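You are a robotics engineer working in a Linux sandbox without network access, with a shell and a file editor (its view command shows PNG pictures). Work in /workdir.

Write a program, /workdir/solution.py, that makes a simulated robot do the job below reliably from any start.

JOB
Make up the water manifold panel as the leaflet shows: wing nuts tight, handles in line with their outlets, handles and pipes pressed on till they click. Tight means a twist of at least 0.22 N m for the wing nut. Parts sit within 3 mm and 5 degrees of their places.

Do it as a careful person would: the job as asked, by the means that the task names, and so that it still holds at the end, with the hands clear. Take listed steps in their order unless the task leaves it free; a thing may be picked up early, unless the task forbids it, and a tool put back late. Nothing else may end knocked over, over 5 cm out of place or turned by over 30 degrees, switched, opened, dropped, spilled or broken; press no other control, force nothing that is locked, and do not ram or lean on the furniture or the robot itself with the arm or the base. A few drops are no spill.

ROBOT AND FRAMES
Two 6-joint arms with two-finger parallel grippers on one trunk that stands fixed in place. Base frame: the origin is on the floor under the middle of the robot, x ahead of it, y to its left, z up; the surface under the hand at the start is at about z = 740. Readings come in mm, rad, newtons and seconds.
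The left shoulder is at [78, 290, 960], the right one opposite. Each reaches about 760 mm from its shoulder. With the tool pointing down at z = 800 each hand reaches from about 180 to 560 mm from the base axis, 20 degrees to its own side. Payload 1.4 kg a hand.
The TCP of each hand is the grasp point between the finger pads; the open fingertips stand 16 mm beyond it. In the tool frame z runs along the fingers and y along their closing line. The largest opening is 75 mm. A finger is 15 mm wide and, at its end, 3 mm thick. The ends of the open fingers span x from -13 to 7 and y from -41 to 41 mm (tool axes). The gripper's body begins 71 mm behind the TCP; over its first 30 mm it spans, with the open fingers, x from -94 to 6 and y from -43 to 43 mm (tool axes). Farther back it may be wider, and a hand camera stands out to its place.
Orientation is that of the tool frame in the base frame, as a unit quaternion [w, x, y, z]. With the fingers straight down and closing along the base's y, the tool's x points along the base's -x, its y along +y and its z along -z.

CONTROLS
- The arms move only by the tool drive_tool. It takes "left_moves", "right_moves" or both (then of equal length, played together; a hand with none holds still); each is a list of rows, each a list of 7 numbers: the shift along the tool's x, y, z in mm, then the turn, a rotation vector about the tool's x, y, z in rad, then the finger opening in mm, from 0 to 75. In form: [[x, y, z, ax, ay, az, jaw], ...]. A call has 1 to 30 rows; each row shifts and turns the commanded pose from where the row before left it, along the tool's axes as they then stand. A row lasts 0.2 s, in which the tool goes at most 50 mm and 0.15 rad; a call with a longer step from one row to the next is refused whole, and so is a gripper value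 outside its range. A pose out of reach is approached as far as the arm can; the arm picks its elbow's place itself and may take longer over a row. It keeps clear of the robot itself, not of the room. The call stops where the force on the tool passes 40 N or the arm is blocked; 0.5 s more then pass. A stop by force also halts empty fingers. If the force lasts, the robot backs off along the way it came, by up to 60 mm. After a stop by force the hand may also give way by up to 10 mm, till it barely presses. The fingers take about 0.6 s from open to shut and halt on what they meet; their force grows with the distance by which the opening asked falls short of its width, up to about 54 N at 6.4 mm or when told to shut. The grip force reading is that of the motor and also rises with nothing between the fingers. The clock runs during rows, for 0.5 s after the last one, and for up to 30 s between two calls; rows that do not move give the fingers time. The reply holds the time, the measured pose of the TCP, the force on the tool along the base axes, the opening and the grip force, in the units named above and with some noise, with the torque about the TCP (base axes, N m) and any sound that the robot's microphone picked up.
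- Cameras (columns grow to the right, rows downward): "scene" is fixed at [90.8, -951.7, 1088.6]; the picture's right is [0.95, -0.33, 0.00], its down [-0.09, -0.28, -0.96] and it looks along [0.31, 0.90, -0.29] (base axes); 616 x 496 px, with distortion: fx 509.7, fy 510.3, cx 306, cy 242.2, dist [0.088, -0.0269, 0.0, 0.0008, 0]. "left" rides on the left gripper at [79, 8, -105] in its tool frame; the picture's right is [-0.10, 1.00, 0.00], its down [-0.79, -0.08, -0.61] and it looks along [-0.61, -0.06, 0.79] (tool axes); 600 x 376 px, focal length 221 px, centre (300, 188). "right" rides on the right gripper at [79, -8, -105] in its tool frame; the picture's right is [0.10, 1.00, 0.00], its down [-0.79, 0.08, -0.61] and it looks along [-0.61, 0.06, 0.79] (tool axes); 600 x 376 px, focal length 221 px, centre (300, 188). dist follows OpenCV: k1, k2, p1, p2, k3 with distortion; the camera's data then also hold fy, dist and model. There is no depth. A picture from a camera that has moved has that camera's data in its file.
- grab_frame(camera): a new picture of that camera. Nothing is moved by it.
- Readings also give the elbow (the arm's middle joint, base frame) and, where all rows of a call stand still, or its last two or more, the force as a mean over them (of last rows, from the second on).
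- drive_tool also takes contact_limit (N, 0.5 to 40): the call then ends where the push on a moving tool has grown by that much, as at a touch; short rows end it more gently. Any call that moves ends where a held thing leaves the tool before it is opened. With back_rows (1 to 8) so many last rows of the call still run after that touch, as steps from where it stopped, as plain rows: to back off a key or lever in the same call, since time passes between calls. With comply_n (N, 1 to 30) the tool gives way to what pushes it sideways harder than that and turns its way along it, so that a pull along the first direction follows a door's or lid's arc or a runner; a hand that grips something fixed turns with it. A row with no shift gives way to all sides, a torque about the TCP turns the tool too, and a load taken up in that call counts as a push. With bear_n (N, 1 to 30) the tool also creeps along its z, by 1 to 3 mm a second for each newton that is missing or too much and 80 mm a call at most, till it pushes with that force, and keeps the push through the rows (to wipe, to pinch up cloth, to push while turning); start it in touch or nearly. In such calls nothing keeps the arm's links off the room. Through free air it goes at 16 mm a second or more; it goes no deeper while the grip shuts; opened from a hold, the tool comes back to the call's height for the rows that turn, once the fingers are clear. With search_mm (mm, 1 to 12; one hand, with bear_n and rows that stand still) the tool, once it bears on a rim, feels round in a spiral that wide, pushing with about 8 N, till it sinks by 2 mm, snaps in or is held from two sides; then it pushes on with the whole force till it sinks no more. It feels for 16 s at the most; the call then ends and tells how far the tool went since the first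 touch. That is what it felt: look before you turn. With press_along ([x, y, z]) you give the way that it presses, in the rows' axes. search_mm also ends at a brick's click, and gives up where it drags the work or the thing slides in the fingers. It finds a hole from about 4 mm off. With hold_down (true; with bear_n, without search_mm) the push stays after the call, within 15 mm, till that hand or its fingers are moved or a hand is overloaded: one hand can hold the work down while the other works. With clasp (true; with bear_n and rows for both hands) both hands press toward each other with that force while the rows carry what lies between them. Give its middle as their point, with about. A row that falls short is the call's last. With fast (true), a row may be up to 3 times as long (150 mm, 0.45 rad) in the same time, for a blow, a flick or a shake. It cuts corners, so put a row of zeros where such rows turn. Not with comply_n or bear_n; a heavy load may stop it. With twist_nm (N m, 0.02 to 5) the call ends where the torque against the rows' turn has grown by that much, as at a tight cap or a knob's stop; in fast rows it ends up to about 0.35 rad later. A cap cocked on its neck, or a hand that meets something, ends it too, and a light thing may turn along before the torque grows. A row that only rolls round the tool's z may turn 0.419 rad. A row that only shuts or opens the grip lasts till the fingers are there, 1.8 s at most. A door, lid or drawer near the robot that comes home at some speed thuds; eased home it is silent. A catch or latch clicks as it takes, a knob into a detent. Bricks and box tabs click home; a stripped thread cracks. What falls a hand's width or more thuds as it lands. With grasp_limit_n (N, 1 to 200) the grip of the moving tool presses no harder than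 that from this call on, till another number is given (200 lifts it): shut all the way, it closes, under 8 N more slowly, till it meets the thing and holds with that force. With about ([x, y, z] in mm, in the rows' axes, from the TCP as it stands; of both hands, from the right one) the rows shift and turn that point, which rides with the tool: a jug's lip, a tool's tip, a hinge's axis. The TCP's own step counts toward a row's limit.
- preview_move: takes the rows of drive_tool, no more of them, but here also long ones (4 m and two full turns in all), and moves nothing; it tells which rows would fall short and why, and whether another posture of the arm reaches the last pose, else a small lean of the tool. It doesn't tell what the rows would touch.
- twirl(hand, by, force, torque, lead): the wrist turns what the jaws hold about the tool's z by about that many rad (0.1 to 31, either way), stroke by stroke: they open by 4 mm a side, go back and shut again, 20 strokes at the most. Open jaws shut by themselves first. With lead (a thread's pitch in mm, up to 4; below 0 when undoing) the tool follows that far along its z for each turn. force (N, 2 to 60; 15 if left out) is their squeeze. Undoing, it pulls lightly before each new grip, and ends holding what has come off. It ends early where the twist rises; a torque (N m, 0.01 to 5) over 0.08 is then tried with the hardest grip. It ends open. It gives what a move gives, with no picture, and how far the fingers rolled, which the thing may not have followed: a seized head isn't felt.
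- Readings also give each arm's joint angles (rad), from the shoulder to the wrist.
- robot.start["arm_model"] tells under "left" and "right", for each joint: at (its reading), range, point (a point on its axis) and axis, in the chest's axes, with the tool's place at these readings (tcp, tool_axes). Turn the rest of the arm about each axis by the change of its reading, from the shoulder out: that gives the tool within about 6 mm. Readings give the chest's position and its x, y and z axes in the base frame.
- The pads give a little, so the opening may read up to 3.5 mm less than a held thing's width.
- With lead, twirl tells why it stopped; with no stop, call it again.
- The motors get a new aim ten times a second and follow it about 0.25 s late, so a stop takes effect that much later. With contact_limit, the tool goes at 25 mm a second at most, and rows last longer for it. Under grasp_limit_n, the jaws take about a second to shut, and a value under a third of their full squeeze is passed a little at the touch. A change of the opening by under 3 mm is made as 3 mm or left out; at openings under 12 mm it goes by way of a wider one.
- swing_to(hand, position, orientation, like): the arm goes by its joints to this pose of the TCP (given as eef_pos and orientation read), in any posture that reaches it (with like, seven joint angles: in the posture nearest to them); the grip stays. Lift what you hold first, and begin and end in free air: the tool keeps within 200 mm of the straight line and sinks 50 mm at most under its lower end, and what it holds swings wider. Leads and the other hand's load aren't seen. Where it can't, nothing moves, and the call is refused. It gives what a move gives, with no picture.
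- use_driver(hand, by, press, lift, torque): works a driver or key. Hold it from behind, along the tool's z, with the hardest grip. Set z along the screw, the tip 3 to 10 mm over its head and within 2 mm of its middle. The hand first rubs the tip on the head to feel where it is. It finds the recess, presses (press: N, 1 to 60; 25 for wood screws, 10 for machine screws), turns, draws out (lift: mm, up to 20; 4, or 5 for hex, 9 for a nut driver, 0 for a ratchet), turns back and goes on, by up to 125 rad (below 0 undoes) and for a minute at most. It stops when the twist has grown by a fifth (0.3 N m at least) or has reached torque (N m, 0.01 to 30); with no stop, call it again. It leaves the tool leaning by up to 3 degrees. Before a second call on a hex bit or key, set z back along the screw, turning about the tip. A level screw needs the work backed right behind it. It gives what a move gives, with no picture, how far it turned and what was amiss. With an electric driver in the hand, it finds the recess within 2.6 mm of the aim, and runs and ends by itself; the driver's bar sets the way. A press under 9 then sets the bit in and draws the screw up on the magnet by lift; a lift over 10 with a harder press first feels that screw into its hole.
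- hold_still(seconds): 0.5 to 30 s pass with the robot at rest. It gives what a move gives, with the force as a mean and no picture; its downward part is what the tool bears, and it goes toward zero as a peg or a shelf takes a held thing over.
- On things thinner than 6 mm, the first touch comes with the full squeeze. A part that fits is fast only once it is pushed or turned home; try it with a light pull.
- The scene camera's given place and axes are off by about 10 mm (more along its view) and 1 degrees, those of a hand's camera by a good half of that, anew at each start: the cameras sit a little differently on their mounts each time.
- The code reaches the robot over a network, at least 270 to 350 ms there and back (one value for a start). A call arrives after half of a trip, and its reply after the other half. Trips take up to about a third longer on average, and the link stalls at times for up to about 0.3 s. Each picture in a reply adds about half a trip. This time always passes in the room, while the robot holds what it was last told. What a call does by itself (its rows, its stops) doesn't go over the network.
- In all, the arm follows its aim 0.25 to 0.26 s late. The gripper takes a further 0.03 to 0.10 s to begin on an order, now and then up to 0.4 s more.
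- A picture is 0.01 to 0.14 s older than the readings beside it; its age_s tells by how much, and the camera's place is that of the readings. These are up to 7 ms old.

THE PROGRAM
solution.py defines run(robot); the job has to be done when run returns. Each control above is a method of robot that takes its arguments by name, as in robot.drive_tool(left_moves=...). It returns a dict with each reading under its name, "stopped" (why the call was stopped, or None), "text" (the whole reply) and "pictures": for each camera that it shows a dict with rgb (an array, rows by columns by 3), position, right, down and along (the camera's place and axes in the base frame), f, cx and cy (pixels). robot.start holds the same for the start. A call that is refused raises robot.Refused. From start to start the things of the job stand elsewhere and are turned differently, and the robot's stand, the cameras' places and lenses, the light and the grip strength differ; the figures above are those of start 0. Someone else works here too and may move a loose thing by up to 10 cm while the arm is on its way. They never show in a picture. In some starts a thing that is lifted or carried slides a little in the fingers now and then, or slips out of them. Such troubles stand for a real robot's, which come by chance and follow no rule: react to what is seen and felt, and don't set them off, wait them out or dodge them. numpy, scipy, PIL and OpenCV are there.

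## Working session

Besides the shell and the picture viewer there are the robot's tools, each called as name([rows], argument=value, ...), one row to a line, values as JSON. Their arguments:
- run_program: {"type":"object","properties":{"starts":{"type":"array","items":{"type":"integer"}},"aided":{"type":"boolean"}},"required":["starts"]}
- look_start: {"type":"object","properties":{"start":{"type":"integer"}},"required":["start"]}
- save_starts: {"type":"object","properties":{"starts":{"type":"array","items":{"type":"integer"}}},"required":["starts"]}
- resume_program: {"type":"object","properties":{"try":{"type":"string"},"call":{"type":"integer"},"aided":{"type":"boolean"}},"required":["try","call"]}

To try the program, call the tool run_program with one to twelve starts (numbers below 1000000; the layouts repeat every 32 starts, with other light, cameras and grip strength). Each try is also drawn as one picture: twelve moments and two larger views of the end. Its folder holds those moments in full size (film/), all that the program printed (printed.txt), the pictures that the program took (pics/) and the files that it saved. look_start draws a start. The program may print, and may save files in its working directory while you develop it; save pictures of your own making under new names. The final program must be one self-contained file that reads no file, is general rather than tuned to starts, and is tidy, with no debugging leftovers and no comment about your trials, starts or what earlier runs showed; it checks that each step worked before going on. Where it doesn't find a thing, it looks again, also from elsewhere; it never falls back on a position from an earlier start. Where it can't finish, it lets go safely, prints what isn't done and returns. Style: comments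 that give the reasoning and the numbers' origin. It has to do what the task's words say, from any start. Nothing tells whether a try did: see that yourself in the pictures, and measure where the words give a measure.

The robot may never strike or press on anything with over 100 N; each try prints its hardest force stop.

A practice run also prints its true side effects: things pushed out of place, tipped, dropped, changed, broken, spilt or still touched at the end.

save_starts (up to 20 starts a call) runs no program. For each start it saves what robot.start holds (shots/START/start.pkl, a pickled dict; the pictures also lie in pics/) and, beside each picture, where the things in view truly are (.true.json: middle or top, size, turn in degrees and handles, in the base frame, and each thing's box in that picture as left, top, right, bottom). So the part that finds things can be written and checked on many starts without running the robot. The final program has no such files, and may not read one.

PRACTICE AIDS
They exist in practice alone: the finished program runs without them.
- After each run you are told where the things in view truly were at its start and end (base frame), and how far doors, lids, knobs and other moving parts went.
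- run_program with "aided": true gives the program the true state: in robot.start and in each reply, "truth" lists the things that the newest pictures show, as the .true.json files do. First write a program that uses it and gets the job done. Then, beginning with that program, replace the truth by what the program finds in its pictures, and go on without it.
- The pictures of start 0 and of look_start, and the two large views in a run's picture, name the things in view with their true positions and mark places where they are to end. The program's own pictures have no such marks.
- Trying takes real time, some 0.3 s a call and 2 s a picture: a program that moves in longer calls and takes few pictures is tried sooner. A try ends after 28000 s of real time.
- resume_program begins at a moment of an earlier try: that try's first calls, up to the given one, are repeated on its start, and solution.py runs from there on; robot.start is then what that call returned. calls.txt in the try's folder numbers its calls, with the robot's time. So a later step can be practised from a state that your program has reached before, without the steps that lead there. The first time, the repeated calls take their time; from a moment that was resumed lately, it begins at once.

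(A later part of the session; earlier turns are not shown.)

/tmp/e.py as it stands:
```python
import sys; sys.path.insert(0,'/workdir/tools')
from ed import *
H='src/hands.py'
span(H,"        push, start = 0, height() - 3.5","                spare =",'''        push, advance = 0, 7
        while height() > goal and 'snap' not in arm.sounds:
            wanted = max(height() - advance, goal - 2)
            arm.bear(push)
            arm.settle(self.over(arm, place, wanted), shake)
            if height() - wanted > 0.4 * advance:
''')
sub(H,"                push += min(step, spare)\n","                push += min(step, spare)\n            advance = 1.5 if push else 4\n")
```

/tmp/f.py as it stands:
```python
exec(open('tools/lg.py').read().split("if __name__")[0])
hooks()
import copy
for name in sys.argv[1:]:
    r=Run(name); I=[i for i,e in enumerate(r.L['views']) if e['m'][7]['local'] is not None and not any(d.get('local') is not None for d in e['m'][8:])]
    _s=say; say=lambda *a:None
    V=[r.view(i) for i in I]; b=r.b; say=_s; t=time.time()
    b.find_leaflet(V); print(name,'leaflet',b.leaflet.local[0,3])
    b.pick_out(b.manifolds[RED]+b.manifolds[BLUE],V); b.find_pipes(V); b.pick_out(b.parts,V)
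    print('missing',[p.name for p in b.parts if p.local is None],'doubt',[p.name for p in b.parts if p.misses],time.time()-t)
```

```bash
cd /workdir; ls; wc -l src/*.py; cat tools/mk.sh
```

```text
D.pkl
__pycache__
bak
exp
par.pkl
pics
runs
shots
solution.py
src
start0
tools
view
   269 src/arm.py
   228 src/find.py
   258 src/hands.py
    12 src/head.py
   299 src/job.py
   100 src/kin.py
   256 src/plan.py
   115 src/shapes.py
   101 src/solid.py
    91 src/space.py
   367 src/work.py
   455 src/world.py
  2551 total
#!/bin/sh
# mk.sh [experiment]: builds solution.py (with the development hooks if an experiment is named)
cd /workdir
F=""; for f in head kin solid shapes world find space arm plan work hands job; do [ -f src/$f.py ] && F="$F src/$f.py"; done
if [ -n "$1" ]; then cat $F exp/debug.py $(for e in "$@"; do echo exp/$e.py; done) > solution.py; else cat $F > solution.py; fi
python3 -m py_compile solution.py
```

```bash
cd /workdir; cat src/job.py
```

```text
# ---------------------------------------------------------------- the job

def seat_at(x, y, z):
    return pose(None, [x, y, z])


class Job(Hands):
    """The leaflet's steps. A part counts as fitted, and gets its seat, only once a picture shows it there."""
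    SIDE = {RED: 1, BLUE: -1}   # each manifold's outlets rest on the strip of its colour
    THREAD_Z = 58               # a nut slips this low over the stud's plain tip, by the pictures
    SNUG_Z = BAR_Z + 12.8       # and meets the bar here
    NUT_CLEAR = 50              # the opening that leaves 6 mm beside the wings' tips
    TWIST = 0.58                # N m as read: the job's 0.22, up to 0.15 of the wrist's friction, and 0.2 to be sure

    def free(self, seats, part):
        """Those of the seats on which no other part of its kind is."""
        taken = [carry(inv(self.panel.T), other.middle[None])[0] for other in self.parts
                 if other.kind is part.kind and other is not part and other.local is not None]
        return [seat for seat in seats if all(np.linalg.norm((seat[:3, 3] - p)[:2]) > 15 for p in taken)]

    def check(self, part, seat, shift, height, tilt, turn):
        """Demands that the part lies within these limits of its seat; a doubt is settled from two more sides."""
        for last in False, True:
            off, *angles = self.miss(part, seat)
            if np.linalg.norm(off[:2]) < shift and abs(off[2]) < height and (np.abs(angles) < (tilt, turn)).all() and not part.misses:
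                part.seat = seat
                return
            if not last:
                part.loosen(part.doubt(0.03, 0.03, 1, 1))
                self.inspect(part.middle, 30 + part.shape.radius / 2, watch=part)
        raise Trouble('the %s is not right on its seat' % part.name)

    def set_aside(self, part):
        places = self.stops(part)
        route = self.route(part, moved(places, 0.5 * UP), 30, 3 * (places[:, 2, 2] < 0.9))
        stop = inv(self.tray.T) @ [route.target, route.settled]
        self.take(route)
        self.set_down(route.arm, *stop)

    def clear_way(self):
        """Moves small parts aside that lie on the panel, or so near it that they would be hard to reach once it is built up."""
        built = [Ghost(self.manifolds[colour][0].shape, seat_at(side * SEAT_X, 0, SEAT_Z), self.panel) for colour, side in self.SIDE.items()]
        built += [Ghost(self.nuts[0].shape, seat_at(0, y, self.THREAD_Z), self.panel) for y in (STUD_Y, -STUD_Y)]
        manifolds = self.manifolds[RED] + self.manifolds[BLUE]

        def pick_cost(part, but=(), more=()):
            return min(cost for arm in self.arms for cost, _ in picks(
                arm, self.relief(arm.other.parked, but, more), self.relief(arm.other.parked, [part, *but], more), part))

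        for part in self.loose():
            outside = (abs(carry(inv(self.panel.T), part.middle[None])[0, :2]) - [130, 135]).max()
            if part not in manifolds and outside < 80:
                self.review(part)
                now = pick_cost(part)
                if now < NEVER and (outside < 0 or pick_cost(part, manifolds, built) > min(now + 3, 6)):
                    self.set_aside(part)

    def fit_manifold(self, part):
        self.clear_way()
        # 8 mm over its seat the round body is still 2 mm clear of the saddles' posts.
        arm, seat = self.bring(part, [seat_at(self.SIDE[part.colour] * SEAT_X, 0, SEAT_Z)], 40)
        self.offer(arm, seat, 8)
        self.enter(arm, seat, 8, 6.8)
        self.let_go(arm, self.panel.T @ seat, self.panel, 0.01, 0.015, 1, 1)
        self.check(part, seat, 2.3, 1.2, 1.8, 2)

    def fit_bar(self, part):
        mouth = STUD_TOP - BAR_Z
        arm, seat = self.bring(part, self.free([seat_at(0, y, BAR_Z) for y in (STUD_Y, -STUD_Y)], part), mouth + 24)
        self.offer(arm, seat, mouth)
        self.enter(arm, seat, mouth, 7.5)
        # Its hole has 1 mm of play. It keeps inward till it is below the fence's top, 7.5 mm
        # up, then outward to pass the manifolds' collars, which stand 3.9 mm above the seat.
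        for height, outward in (4.5, -1.5), (-1.5, 2.5):
            place = self.panel.T @ moved(seat, outward * np.sign(seat[1, 3]) * Y)
            arm.settle(self.over(arm, place, height), 1.3)
        self.let_go(arm, self.panel.T @ seat, self.panel, 0.02, 0.04, 0.7, 1.2)
        self.check(part, seat, 2, 1.3, 2.3, 4)

    def start_nut(self, part):
        mouth = STUD_TOP - self.THREAD_Z
        studs = self.free([seat_at(0, y, self.THREAD_Z) for y in (STUD_Y, -STUD_Y)], part)
        arm, seat = self.bring(part, [stud @ pose(spin(Z, a)) for stud in studs for a in np.radians(range(0, 180, 15))], mouth + 24)
        self.offer(arm, seat, mouth)
        self.enter(arm, seat, mouth, 4.3)
        self.let_go(arm, self.panel.T @ seat, self.panel, 0.15, 0.03, 0.5, 1.2)
        self.check(part, seat, 2, 4, 10, 180)

    def on_stud(self, nut, turn=0):
        """The nut's pose, set true on its stud and turned clockwise so far along the thread of 1 mm pitch."""
        L = inv(self.panel.T) @ nut.T
        return self.panel.T @ pose(spin(Z, np.arctan2(L[1, 0], L[0, 0]) - turn), [*nut.seat[:2, 3], L[2, 3] - turn / 2 / np.pi])

    def to_go(self, nut):
        return (inv(self.panel.T) @ nut.T)[2, 3] - self.SNUG_Z

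    def watch_nut(self, arm, nut):
        self.expect(nut, self.look(arm, nut, (0.3, 0.02, 0.5, 1), (0, 0.6, -0.6, 1.2, -1.2, 1.6)))

    def plan_stroke(self, nut, snug):
        """The arm, the grip and the turns of the longest stroke about the stud, leaning if it is far."""
        turns, kind, plans = np.arange(25) * 0.135, nut.kind, []
        T = np.array([self.on_stud(nut, turn) for turn in turns])[:, None, None] @ kind.grips
        for arm in self.arms:
            costs = pose_costs(arm, self.relief(arm.other.parked, [nut]), T, self.NUT_CLEAR, 20).reshape(len(turns), -1)
            able = np.cumprod(costs < NEVER, 0)
            count = able.sum(0)
            worth = turns[1] * count - 0.3 * (costs * able).sum(0) / count.clip(1) - 0.1 * np.repeat(kind.depth - 8, len(kind.same))
            # Under a strong twist the pads slip off the wings' tips, while on the hub the wings catch them.
            worth -= 0.6 * snug * np.repeat(kind.by_tips, len(kind.same)) + 0.3 * (arm is not self.nearest(nut.middle))
            worth -= NEVER * (count < 4)
            k = worth.argmax()
            plans.append((worth[k], arm, k // len(kind.same), kind.grips.reshape(-1, 4, 4)[k], turns[1:count[k]]))
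        worth, *plan = max(plans, key=lambda plan: plan[0])
        if worth < -NEVER / 2:
            raise Trouble('no hand can turn the wing nut')
        return plan

    def stroke(self, nut, snug):
        """Turns the nut by one stroke; tells whether the twist ended it.

        The robot's stop only notices a twist that grows, so near the end I turn by 0.3 rad
        or so at a time, which adds about 0.15 N m, and read the twist myself."""
        for _ in range(3):   # the nut may have lagged behind the last stroke
            arm, way, grip, turns = self.plan_stroke(nut, snug)
            planned = self.on_stud(nut)
            self.park(arm.other)
            arm.jaw = self.NUT_CLEAR
            arm.go(backed(planned @ grip, 20), self.relief(arm.other.column))
            self.watch_nut(arm, nut)
            if apart(self.on_stud(nut), planned)[1] < 0.2:
                break
        else:
            raise Trouble('I am not sure how the wing nut stands')
        arm.settle(self.on_stud(nut) @ grip, 2.5)
        arm.grip(0)
        if not -4 < arm.opening - nut.kind.width[way] < 2:
            raise Trouble('the grip on the wing nut reads %.1f mm' % arm.opening)
        start, hold = arm.T, inv(self.on_stud(nut)) @ arm.T
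        curve, twist, stopped = [self.on_stud(nut, turn) @ hold for turn in turns], 0, None
        while curve and twist < self.TWIST and not stopped:
            count = len(curve) if not snug else 3 if twist < 0.3 else 2
            stopped, curve = arm.follow(curve[:count], twist_nm=self.TWIST if snug else 0.45), curve[count:]
            twist = arm.reply[arm.hand + '_ft_torque'][2]
        stalled = twist >= self.TWIST or 'torque' in str(stopped)
        turned = (0.5 - rotvec(arm.T[:3, :3] @ start[:3, :3].T)[2]) % (2 * np.pi) - 0.5
        nut.lay(self.on_stud(nut, turned), self.panel, 0.1, 0.01, 0.3, 0.4)
        self.panel.loosen(spread(Z, 0.004, 0, 0.7, 0))
        for part in self.bars + self.manifolds[RED] + self.manifolds[BLUE]:   # they shift within their play till they are clamped
            part.loosen(part.doubt(0.004, 0, 0.6, 0))
        arm.relax()
        arm.grip(self.NUT_CLEAR)
        arm.loosen(1)
        arm.line(backed(arm.T, 28), 9, 3 if stalled else 1)
        if stalled:
            self.watch_nut(arm, nut)
        return stalled

    def tighten(self, nut):
        """It is tight when it bears the full twist and lies on the bar."""
        for _ in range(45):
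            if nut.stalls == 3:   # each further one would add to the strain on the thread
                raise Trouble('the wing nut jams above the bar')
            snug = nut.stalls > 0 or self.to_go(nut) < 1.8   # a stroke goes 0.5 mm, and I see its height to about 1
            nut.stalls = nut.stalls + 1 if self.stroke(nut, snug) else 0
            if snug and nut.stalls and self.to_go(nut) < 0.5 + nut.stalls:
                nut.tight = True
                return
        raise Trouble('the wing nut does not get tight')

    def fit_nut(self, nut):
        if nut.seat is not None and nut.misses >= 2:
            seat, nut.seat = nut.seat, None
            self.locate(nut)
            self.check(nut, seat, 2, 8, 10, 180)
        if nut.seat is None:
            self.start_nut(nut)
        self.tighten(nut)

    def start_on(self, part, x, z, mouth):
        """Sets a part loosely on a branch of the manifold of its colour."""
        manifold, = self.manifolds[part.colour]
        x0, y0 = (inv(self.panel.T) @ manifold.T)[:2, 3]   # it has a millimetre or two of play in its saddles
        seats = [seat_at(x0 + self.SIDE[part.colour] * x, y0 + y, SEAT_Z + z) for y in BRANCHES]
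        arm, seat = self.bring(part, self.free(seats, part), mouth + 24)
        self.offer(arm, seat, mouth)
        self.enter(arm, seat, mouth, 3.5)
        return arm, seat

    def press(self, arm, local, place, depth):
        """Pushes straight down, by so many mm at most; tells whether it clicked."""
        with suppress(Trouble):   # a stop by force only ends the push
            self.lower(arm, local, place, -depth, 7, 45, 0)
        self.panel.loosen(spread(Z, 0.004, 0, 0.7, 0))
        return 'snap' in arm.sounds

    def press_home(self, arm, seat):
        """Presses the held part on till it clicks. Then it is fast: a pull would take the panel along."""
        part = arm.held
        if self.press(arm, part.local, self.panel.T @ seat, 8):
            part.seat = seat
        self.let_go(arm, self.panel.T @ seat, self.panel, 0.08, 0.015, 0.5, 1.2)
        if part.seat is None:   # the pads slide at about 25 N, and a click may take more
            self.press_on_top(part, seat)
        if part.seat is None:
            raise Trouble('the %s has not clicked' % part.name)

    def press_on_top(self, part, seat):
        """Pushes a part that stands loose on its seat with the lowest point of the shut fingers, on the middle of its top."""
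        R = tool(*DICE.uniform([-np.pi, 0, -np.pi], [np.pi, 1.3, np.pi], (5000, 3)).T)
        tips = np.outer(1 - 4.5 * (6 * R[:, 2, 0]).clip(-1, 1), X) + FINGER[0, 0] * Z   # their end is 9 mm wide
        T = poses(R, carry(part.T, part.shape.corners.max(0)[None] * Z) - np.einsum('nij,nj->ni', R, tips))
        costs = np.array([pose_costs(arm, self.relief(arm.other.parked), moved(T, 6 * UP), 0, 25) +
                          pose_costs(arm, self.relief(arm.other.parked, [part]), moved(T, -4 * UP), 0, 25) for arm in self.arms])
        if costs.min() >= NEVER:
            return
        arm, T = self.arms[costs.min(1).argmin()], T[costs.min(0).argmin()]
        local, arm.sounds = inv(T) @ part.T, ''
        self.park(arm.other)
        arm.go(moved(T, 25 * UP), self.relief(arm.other.column))
        arm.grip(0)
        self.expect(part, self.look(arm, part))
        if part.kind.small and abs(self.miss(part, seat)[2]) > 2.5:
            raise Trouble('the %s has turned out of line' % part.name)
        arm.line_up(moved(part.T @ inv(local), 5 * UP))
        if self.press(arm, local, part.T, 13):   # the tips sink some way into a pipe's mouth
            part.seat = seat
        arm.relax()
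        arm.loosen(1)
        arm.line(moved(arm.T, 30 * UP), 9, 3)
        self.expect(part, self.look(arm, part))

    def fit_handle(self, part):
        """Once clicked it can't be turned, so it is pressed only when it is seen in line."""
        stem = STEM_X, STEM_FOOT, STEM_TOP - STEM_FOOT
        arm, seat = self.start_on(part, *stem)
        if lean_of(arm.T) > 0.8 and 'snap' not in arm.sounds:   # the stem keeps it upright for a steeper grip
            self.let_go(arm, self.panel.T @ moved(seat, 2 * UP), self.panel, 0.15, 0.03, 0.7, 1.5)
            arm, seat = self.start_on(part, *stem)
        for _ in range(5):
            shift, _, turn = self.miss(part, seat)
            if abs(turn) < 1.4 or 'snap' in arm.sounds:
                return self.press_home(arm, seat)
            arm.settle(self.over(arm, self.panel.T @ seat, shift[2]), 1.6)
            arm.loosen(1)
            self.expect(part, self.look(arm))
        raise Trouble('the %s does not come into line' % part.name)

    def fit_pipe(self, part):
        self.press_home(*self.start_on(part, SOCKET_X, SOCKET_TOP - SOCKET_DEPTH, SOCKET_DEPTH))

    def to_do(self):
        """The first of the leaflet's steps that is not done, and the parts that it still lacks."""
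        if not self.surveyed:
            return lambda _: self.survey(), [self.tray]
        far, near = (RED, BLUE) if self.panel.T[0, 0] > 0 else (BLUE, RED)   # in this order, so as not to reach over
        steps = ((self.fit_manifold, self.manifolds[far] + self.manifolds[near]), (self.fit_bar, self.bars), (self.fit_nut, self.nuts),
                 (self.fit_handle, self.handles[far] + self.handles[near]), (self.fit_pipe, self.pipes[far] + self.pipes[near]))
        for step, parts in steps:
            parts = [part for part in parts if part.seat is None or part in self.nuts and not part.tight]
            if parts:
                return step, parts
        return None, []

    def attempt(self, step, *args):
        """Tells whether the step worked; it begins by clearing up if the one before did not."""
        try:
            if self.troubled:
                self.recover()
            step(*args)
            self.troubled = False
        except (Trouble, self.robot.Refused) as trouble:
            print('Trouble:', trouble)
            self.troubled = True
        return not self.troubled

    def build(self):
        """Works till all is done, or till the parts of a step have given trouble ten times each."""
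        troubles = Counter()
        while True:
            step, parts = self.to_do()
            part = min(parts, key=lambda part: troubles[part], default=None)   # taking another first may free it
            if part is None or troubles[part] >= 10:
                break
            if not self.attempt(step, part):
                troubles[part] += 3 if part.local is None else 1   # to search the whole bench in vain counts more
        for _ in range(4):
            if all(self.attempt(self.park, arm) for arm in self.arms):
                break


def run(robot):
    job = Job(robot)
    job.build()
    undone = Counter(part.name + ' not fitted' for part in job.parts if part.seat is None)
    undone += Counter('wing nut not tight' for nut in job.nuts if not nut.tight)
    print('Not done: ' + ', '.join('%d x %s' % (n, what) for what, n in undone.items()) if undone else 'The panel is made up.')
```

```bash
cd /workdir; cat src/hands.py
```

```text
# ---------------------------------------------------------------- handling

class Hands(Lookout):
    """Takes parts up, turns them by setting them down, and offers them to their seats."""

    def stops(self, part):
        """The poses in which a part can be set down: in each way that it can lie, turned in steps of 30 degrees,
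        on a free spot handy for each arm and one that both reach. For want of room, where it lay at first."""
        relief = self.relief(but=[part])
        level = (abs(relief.height - self.tray.T[2, 3]) < 3).astype('u1')
        p = carry(self.tray.T, np.mgrid[-150:151:10, -380:381:10, 0:1].reshape(3, -1).T)
        free = cv2.distanceTransform(level, cv2.DIST_L2, 3).ravel()[relief.cells(p)] - part.shape.radius
        if free.max() < 3:
            return (self.tray.T @ (inv(self.tray.T) @ part.T if part.home is None else part.home))[None]
        far = np.array([np.linalg.norm((p - arm.chain.point[0])[:, :2], axis=1) for arm in self.arms])
        spots = []
        for awkward in (*abs(far - 360), far.max(0) - 400):   # 360 mm out, the hand can lean every way
            spot = p[(awkward / 100 + 20 / free.clip(0.01)).argmin()]
            if all(np.linalg.norm(spot - other) > 40 for other in spots):
                spots.append(spot)
        turns = spin(UP, np.radians(range(0, 360, 30)))
        return np.array([pose(turn, spot) @ rest for spot in spots for rest in part.kind.rests for turn in turns])

    def route(self, part, goals, rise, extra=0):
        """Plans the part's way to one of these poses, from which the hand must be able to rise so far."""
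        def goal_costs(arm, relief, T, opening):
            costs = pose_costs(arm, relief, T, opening, rise) + np.reshape(extra, (-1, 1, 1))
            # The part may sit a few degrees off in the fingers, and the camera aims it best from above.
            ok = costs < NEVER
            sight = unit(T[ok, :3, :3] @ arm.lens[:3, 3])
            costs[ok] += 35 * (0.18 - arm.room(T[ok])).clip(0) + 4 * (0.6 - sight[:, 2]).clip(0)
            return costs

        reliefs = {arm: self.relief(arm.other.parked, [part]) for arm in self.arms}
        options = {arm: picks(arm, self.relief(arm.other.parked), reliefs[arm], part) for arm in self.arms}
        route = Route(part, options, reliefs, goals, goal_costs, self.stops(part))
        if route.cost >= NEVER:   # the first time it gets a closer look, and the others go first
            part.misses, again, part.cornered = 2, part.cornered, True
            if again:
                self.shove(part)
            raise Trouble('I find no way to grip the %s and put it in place' % part.name)
        return route

    def shove(self, part):
        """Pushes a part that can't be gripped where it lies toward more room, if there is a way to."""
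        brink = [Ghost(brink_shape(), np.eye(4), self.tray)]
        plans = [(*shoves(arm, *(self.relief(arm.other.parked, but, brink) for but in ([], [part]))), arm) for arm in self.arms]
        cost, T, shift, arm = min(plans, key=lambda plan: plan[0])
        if cost < NEVER / 2:
            start, arm.jaw = inv(self.tray.T) @ T, 0.0
            self.park(arm.other)
            arm.go(backed(T, 35), self.relief(arm.other.column))
            for back, shake in (17, 3), (0, 2):
                self.look(arm)
                arm.settle(backed(self.tray.T @ start, back), shake)
            arm.follow([moved(self.tray.T @ start, shift * share) for share in np.linspace(0, 1, 13)[1:]], contact_limit=18)
            arm.relax()
            arm.line(backed(moved(arm.T, -3 * unit(shift)), 35), 9, 3)
            part.lay(moved(part.T, 0.7 * shift), self.tray, 0.2, 0.02, 5, 0.5)
            part.misses = 2

    def roomy(self, T, part, width):
        """The opening that keeps the fingers best clear of a part and of its neighbours, with nothing else between them."""
        relief, openings = self.relief(), np.minimum(width + np.arange(6, 25, 2), 75)
        slack = np.min([relief.slack(np.array([backed(T, way)] * len(openings)), openings) for way in (0, 7, 14, 25)], 0)
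        swept = np.minimum.accumulate(self.relief(but=[part]).slack(np.array([T] * len(openings)), openings))
        return openings[(np.minimum(slack, swept).clip(None, 2) - abs(openings - width - 16) / 100).argmax()]

    def expect(self, thing, view):
        share = view.share(thing)
        if share is not None and share < self.LOST:
            thing.misses = 2
            raise Trouble('the %s is not where I thought' % thing.name)
        return view

    def take(self, route):
        part, arm, planned = route.part, route.arm, route.part.T
        width = part.kind.width[route.way]
        self.park(arm.other)
        arm.jaw = self.roomy(part.T @ route.pick, part, width)
        arm.go(backed(part.T @ route.pick, 35), self.relief(arm.other.column))
        part.loosen(part.doubt(0.02, 0.01, 0.7, 0.3))
        for back, approach, shake in (17, arm.settle, 3), (0, arm.line_up, 2):
            self.expect(part, self.look(arm, part))
            if np.dot(apart(part.T, planned), (1, part.shape.radius)) > 8:
                raise Trouble('the %s lies otherwise than I planned for' % part.name)
            approach(backed(part.T @ route.pick, back), shake)
        # The jaws centre the part and square a long one to their pads; a small one they square in part only.
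        off, askew = inv(arm.T) @ part.T @ route.grip, 0.5 * part.kind.small
        step = np.r_[rotvec(off[:3, :3]), off[:3, 3]] * [askew, 1, askew, 1, 0, 1]
        arm.grip(0)
        part.way, part.width = route.way, width
        part.home = inv(self.tray.T) @ part.T if part.home is None else part.home
        if not -4 < arm.opening - width < 2:   # the pads give by up to 3.5 mm
            self.misgripped(arm, part)
            raise Trouble('the grip on the %s reads %.1f mm' % (part.name, arm.opening))
        A, part.cornered = adjoint(route.hold), False
        doubt = np.r_[[0.015 if part.kind.small else 0.025] * 3, 0.7, 0.4, 0.7] + abs(step) * [1, 0, 1, 0, 0, 0]
        part.put(arm.T @ nudge(step) @ inv(route.hold), A @ np.diag(doubt ** 2) @ A.T, arm)
        part.loosen(part.doubt(0.06, 0, 0, 0))   # the finger that comes first may turn it where it lies
        arm.hold(part)
        arm.line(moved(arm.T, 34 * UP), 8, 2)   # the pipes stand 20 mm deep in their blocks
        self.expect(part, self.look(arm))

    def misgripped(self, arm, part):
        """A part that has turned in the fingers near the bench's edge is kept, to be let go over the mat."""
        part.misses = 2
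        part.kind.distrust(part.way)
        alone = self.relief(but=[part]).slack(moved(arm.T, 3 * UP)[None], arm.opening)[0] > 1   # nothing else is between them
        if part.exposed and alone and arm.opening > 1:
            part.put(part.T, part.doubt(0.3, 0.3, 3, 3), arm)
            part.width = arm.opening + 2
            arm.hold(part)

    def over(self, arm, place, height):
        """The tool's pose that has the held part so high over a place."""
        T = moved(place @ inv(arm.held.local), height * UP)
        if arm.room(T) < -0.03:
            raise Trouble('the %s has turned in the fingers too far to be put in place' % arm.held.name)
        return T

    def let_go(self, arm, place, carrier, *doubt):
        """Opens, backs off and looks how the part has come to lie; it should be about at that place."""
        part = arm.held
        arm.relax()
        part.lay(place, carrier, *doubt)
        arm.hold(None)
        arm.grip(self.roomy(arm.T, part, part.width))
        arm.loosen(1)
        arm.line(backed(arm.T, 35), 9, 3)
        self.expect(part, self.look(arm, part))

    def set_down(self, arm, target, settled):
        """Puts the held part down; both poses are in the tray's axes."""
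        arm.go(self.over(arm, self.tray.T @ target, 22), self.relief(arm.other.column))
        self.expect(arm.held, self.look(arm))
        arm.settle(self.over(arm, self.tray.T @ target, 0), 1.7)
        self.let_go(arm, self.tray.T @ settled, self.tray, 0.1, 0.02, 2.5, 0.5)

    def bring(self, part, seats, rise):
        """Gets the part into a hand that can put it on one of these seats; returns that arm and seat."""
        for part.stops in range(7):
            self.review(part)
            route = self.route(part, self.panel.T @ np.array(seats), rise)
            stop = inv(self.tray.T) @ [route.target, route.settled]
            self.take(route)
            if route.goal is not None:
                return route.arm, seats[route.goal]
            self.set_down(route.arm, *stop)
        raise Trouble('the %s does not stay as I set it down' % part.name)

    def miss(self, part, seat):
        """How far a part is from its seat: its shift in the panel's axes, its tilt and its turn in degrees."""
        off = inv(self.panel.T @ seat) @ part.T
        turn = np.degrees([np.arccos(min(off[2, 2], 1)), np.arctan2(off[1, 0], off[0, 0])])
        return seat[:3, :3] @ off[:3, 3], *turn

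    def offer(self, arm, seat, mouth):
        """Holds the part in line with its seat, 5 mm over the height at which they would first touch."""
        arm.go(self.over(arm, self.panel.T @ seat, mouth + 24), self.relief(arm.other.column))
        self.expect(self.panel, self.expect(arm.held, self.look(arm)))
        arm.settle(self.over(arm, self.panel.T @ seat, mouth + 11))
        self.expect(arm.held, self.look(arm))
        for _ in range(3):
            arm.line_up(self.over(arm, self.panel.T @ seat, mouth + 5))
            self.expect(arm.held, self.look(arm))
            shift, tilt, turn = self.miss(arm.held, seat)
            if np.linalg.norm(shift[:2]) < 1.5 and max(tilt, abs(turn)) < 2:
                break
        if self.relief().slack(self.over(arm, self.panel.T @ seat, 3)[None], arm.opening)[0] < -0.2:
            raise Trouble('the %s has turned in the fingers, which leaves them no room' % arm.held.name)

    def lower(self, arm, local, place, goal, step, most, shake):
        """Lowers a frame that rides with the tool till it is so high over a place, or a click comes; tells whether it got there.

        Each time that it stalls, it is pushed by a step harder, up to the most, in N."""
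        def height():
            return (arm.T @ local - place)[2, 3]

        push, advance = 0, 7
        limit = 39 if arm.held is None else 35   # at 40 N the robot backs off, and would take a held part along
        while height() > goal and 'snap' not in arm.sounds:
            wanted = max(height() - advance, goal - 2)
            arm.bear(push)
            arm.settle(moved(place @ inv(local), wanted * UP), shake)
            if height() - wanted > 0.4 * advance:
                spare = min(most - push, limit - arm.force)
                if spare < 2:
                    break
                push += min(step, spare)
            advance = 1.5 if push else 4
        return height() <= goal

    def enter(self, arm, seat, mouth, depth):
        """Lowers the part with a light tremor till a picture shows it sunk so deep past the mouth.

        Where it stays on the rim it is lifted, looked at, and tried a little to another side."""
        part, arm.sounds = arm.held, ''
        for peck in range(12):
            place = moved(self.panel.T @ seat, spin(UP, 2.4 * peck) @ X * 0.65 * np.sqrt(max(peck - 1, 0)))
            if peck:
                arm.line_up(self.over(arm, place, mouth + 4))
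            sunk = self.lower(arm, part.local, place, mouth - depth, 3, 6, 1.6)
            lowest = arm.T
            arm.relax()
            if 'snap' in arm.sounds:
                return
            if sunk:   # or the hand has sunk alone, as the part gave way in the fingers
                arm.loosen(1)
                self.expect(part, self.look(arm))
                shift, tilt, _ = self.miss(part, seat)
                if np.linalg.norm(shift[:2]) < 5 and mouth - shift[2] > depth - 1.5 and tilt < 12:   # beside it would be 8 mm
                    return
            arm.settle(self.over(arm, self.panel.T @ seat, mouth + 6), 1.6)
            arm.loosen(1)
            self.expect(part, self.look(arm))
            # A picture tells least well how far off a small thing is; the height of the rim on which it stood tells that.
            sight, excess = unit(part.middle - arm.camera[:3, 3]), (lowest @ part.local - place)[2, 3] - mouth
            if not sunk and part.shape.radius < 60 and sight[2] < -0.4:
                part.local = inv(arm.T) @ moved(part.T, 0.75 * (excess.clip(-1.2, 1.2) - excess) * sight / sight[2])
        raise Trouble('the %s does not go onto its seat' % part.name)

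    def recover(self):
        """Gets the hands clear and empty after a step has gone wrong."""
        for arm in self.arms:
            part = arm.held
            if part is not None and arm.opening < 0.6 * part.width - 2:
                arm.hold(None)
                part.kind.distrust(part.way)
                part.lay(moved(part.T, (self.relief().top(part.middle) + 8 - part.middle[2]) * UP), self.tray, 0.1, 0.1, 2, 2)
                part.misses = 2
            arm.relax()
            arm.loosen(2)
            if arm.clearance(arm.T[None], self.relief())[0] < arm.CLEAR:
                if arm.held is None and arm.jaw == 0:
                    arm.grip(arm.opening + 12)
                arm.line(backed(arm.T, 35) if arm.held is None else moved(arm.T, 35 * UP), 8, 3)
        if self.surveyed and self.panel.misses >= 2:
            self.find_panel_again()
        for arm in self.arms:
            if arm.held is not None:
                self.put_away(arm)

    def put_away(self, arm):
        """Sets the held part down on a free spot or where it lay, feeling for the touch, as I may be wrong about how it is held."""
        part, relief = arm.held, self.relief(arm.other.column)
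        places = (np.array([*self.stops(part), self.tray.T @ part.home])[:, None] @ part.kind.same).reshape(-1, 4, 4)
        T = eased(places, inv(part.local), part.kind) @ inv(part.local)
        last_resort = np.arange(len(T)) >= len(T) - len(part.kind.same)
        best = (pose_costs(arm, relief, T, part.width + 10, 32) + 9 * last_resort).argmin()
        arm.go(moved(T[best], 32 * UP), relief)
        arm.settle(moved(T[best], 20 * UP))
        arm.line(moved(T[best], -2 * UP), 3, contact_limit=7)
        with suppress(Trouble):
            self.let_go(arm, places[best], self.tray, 0.1, 0.05, 2.5, 1)
        part.misses = 2
```

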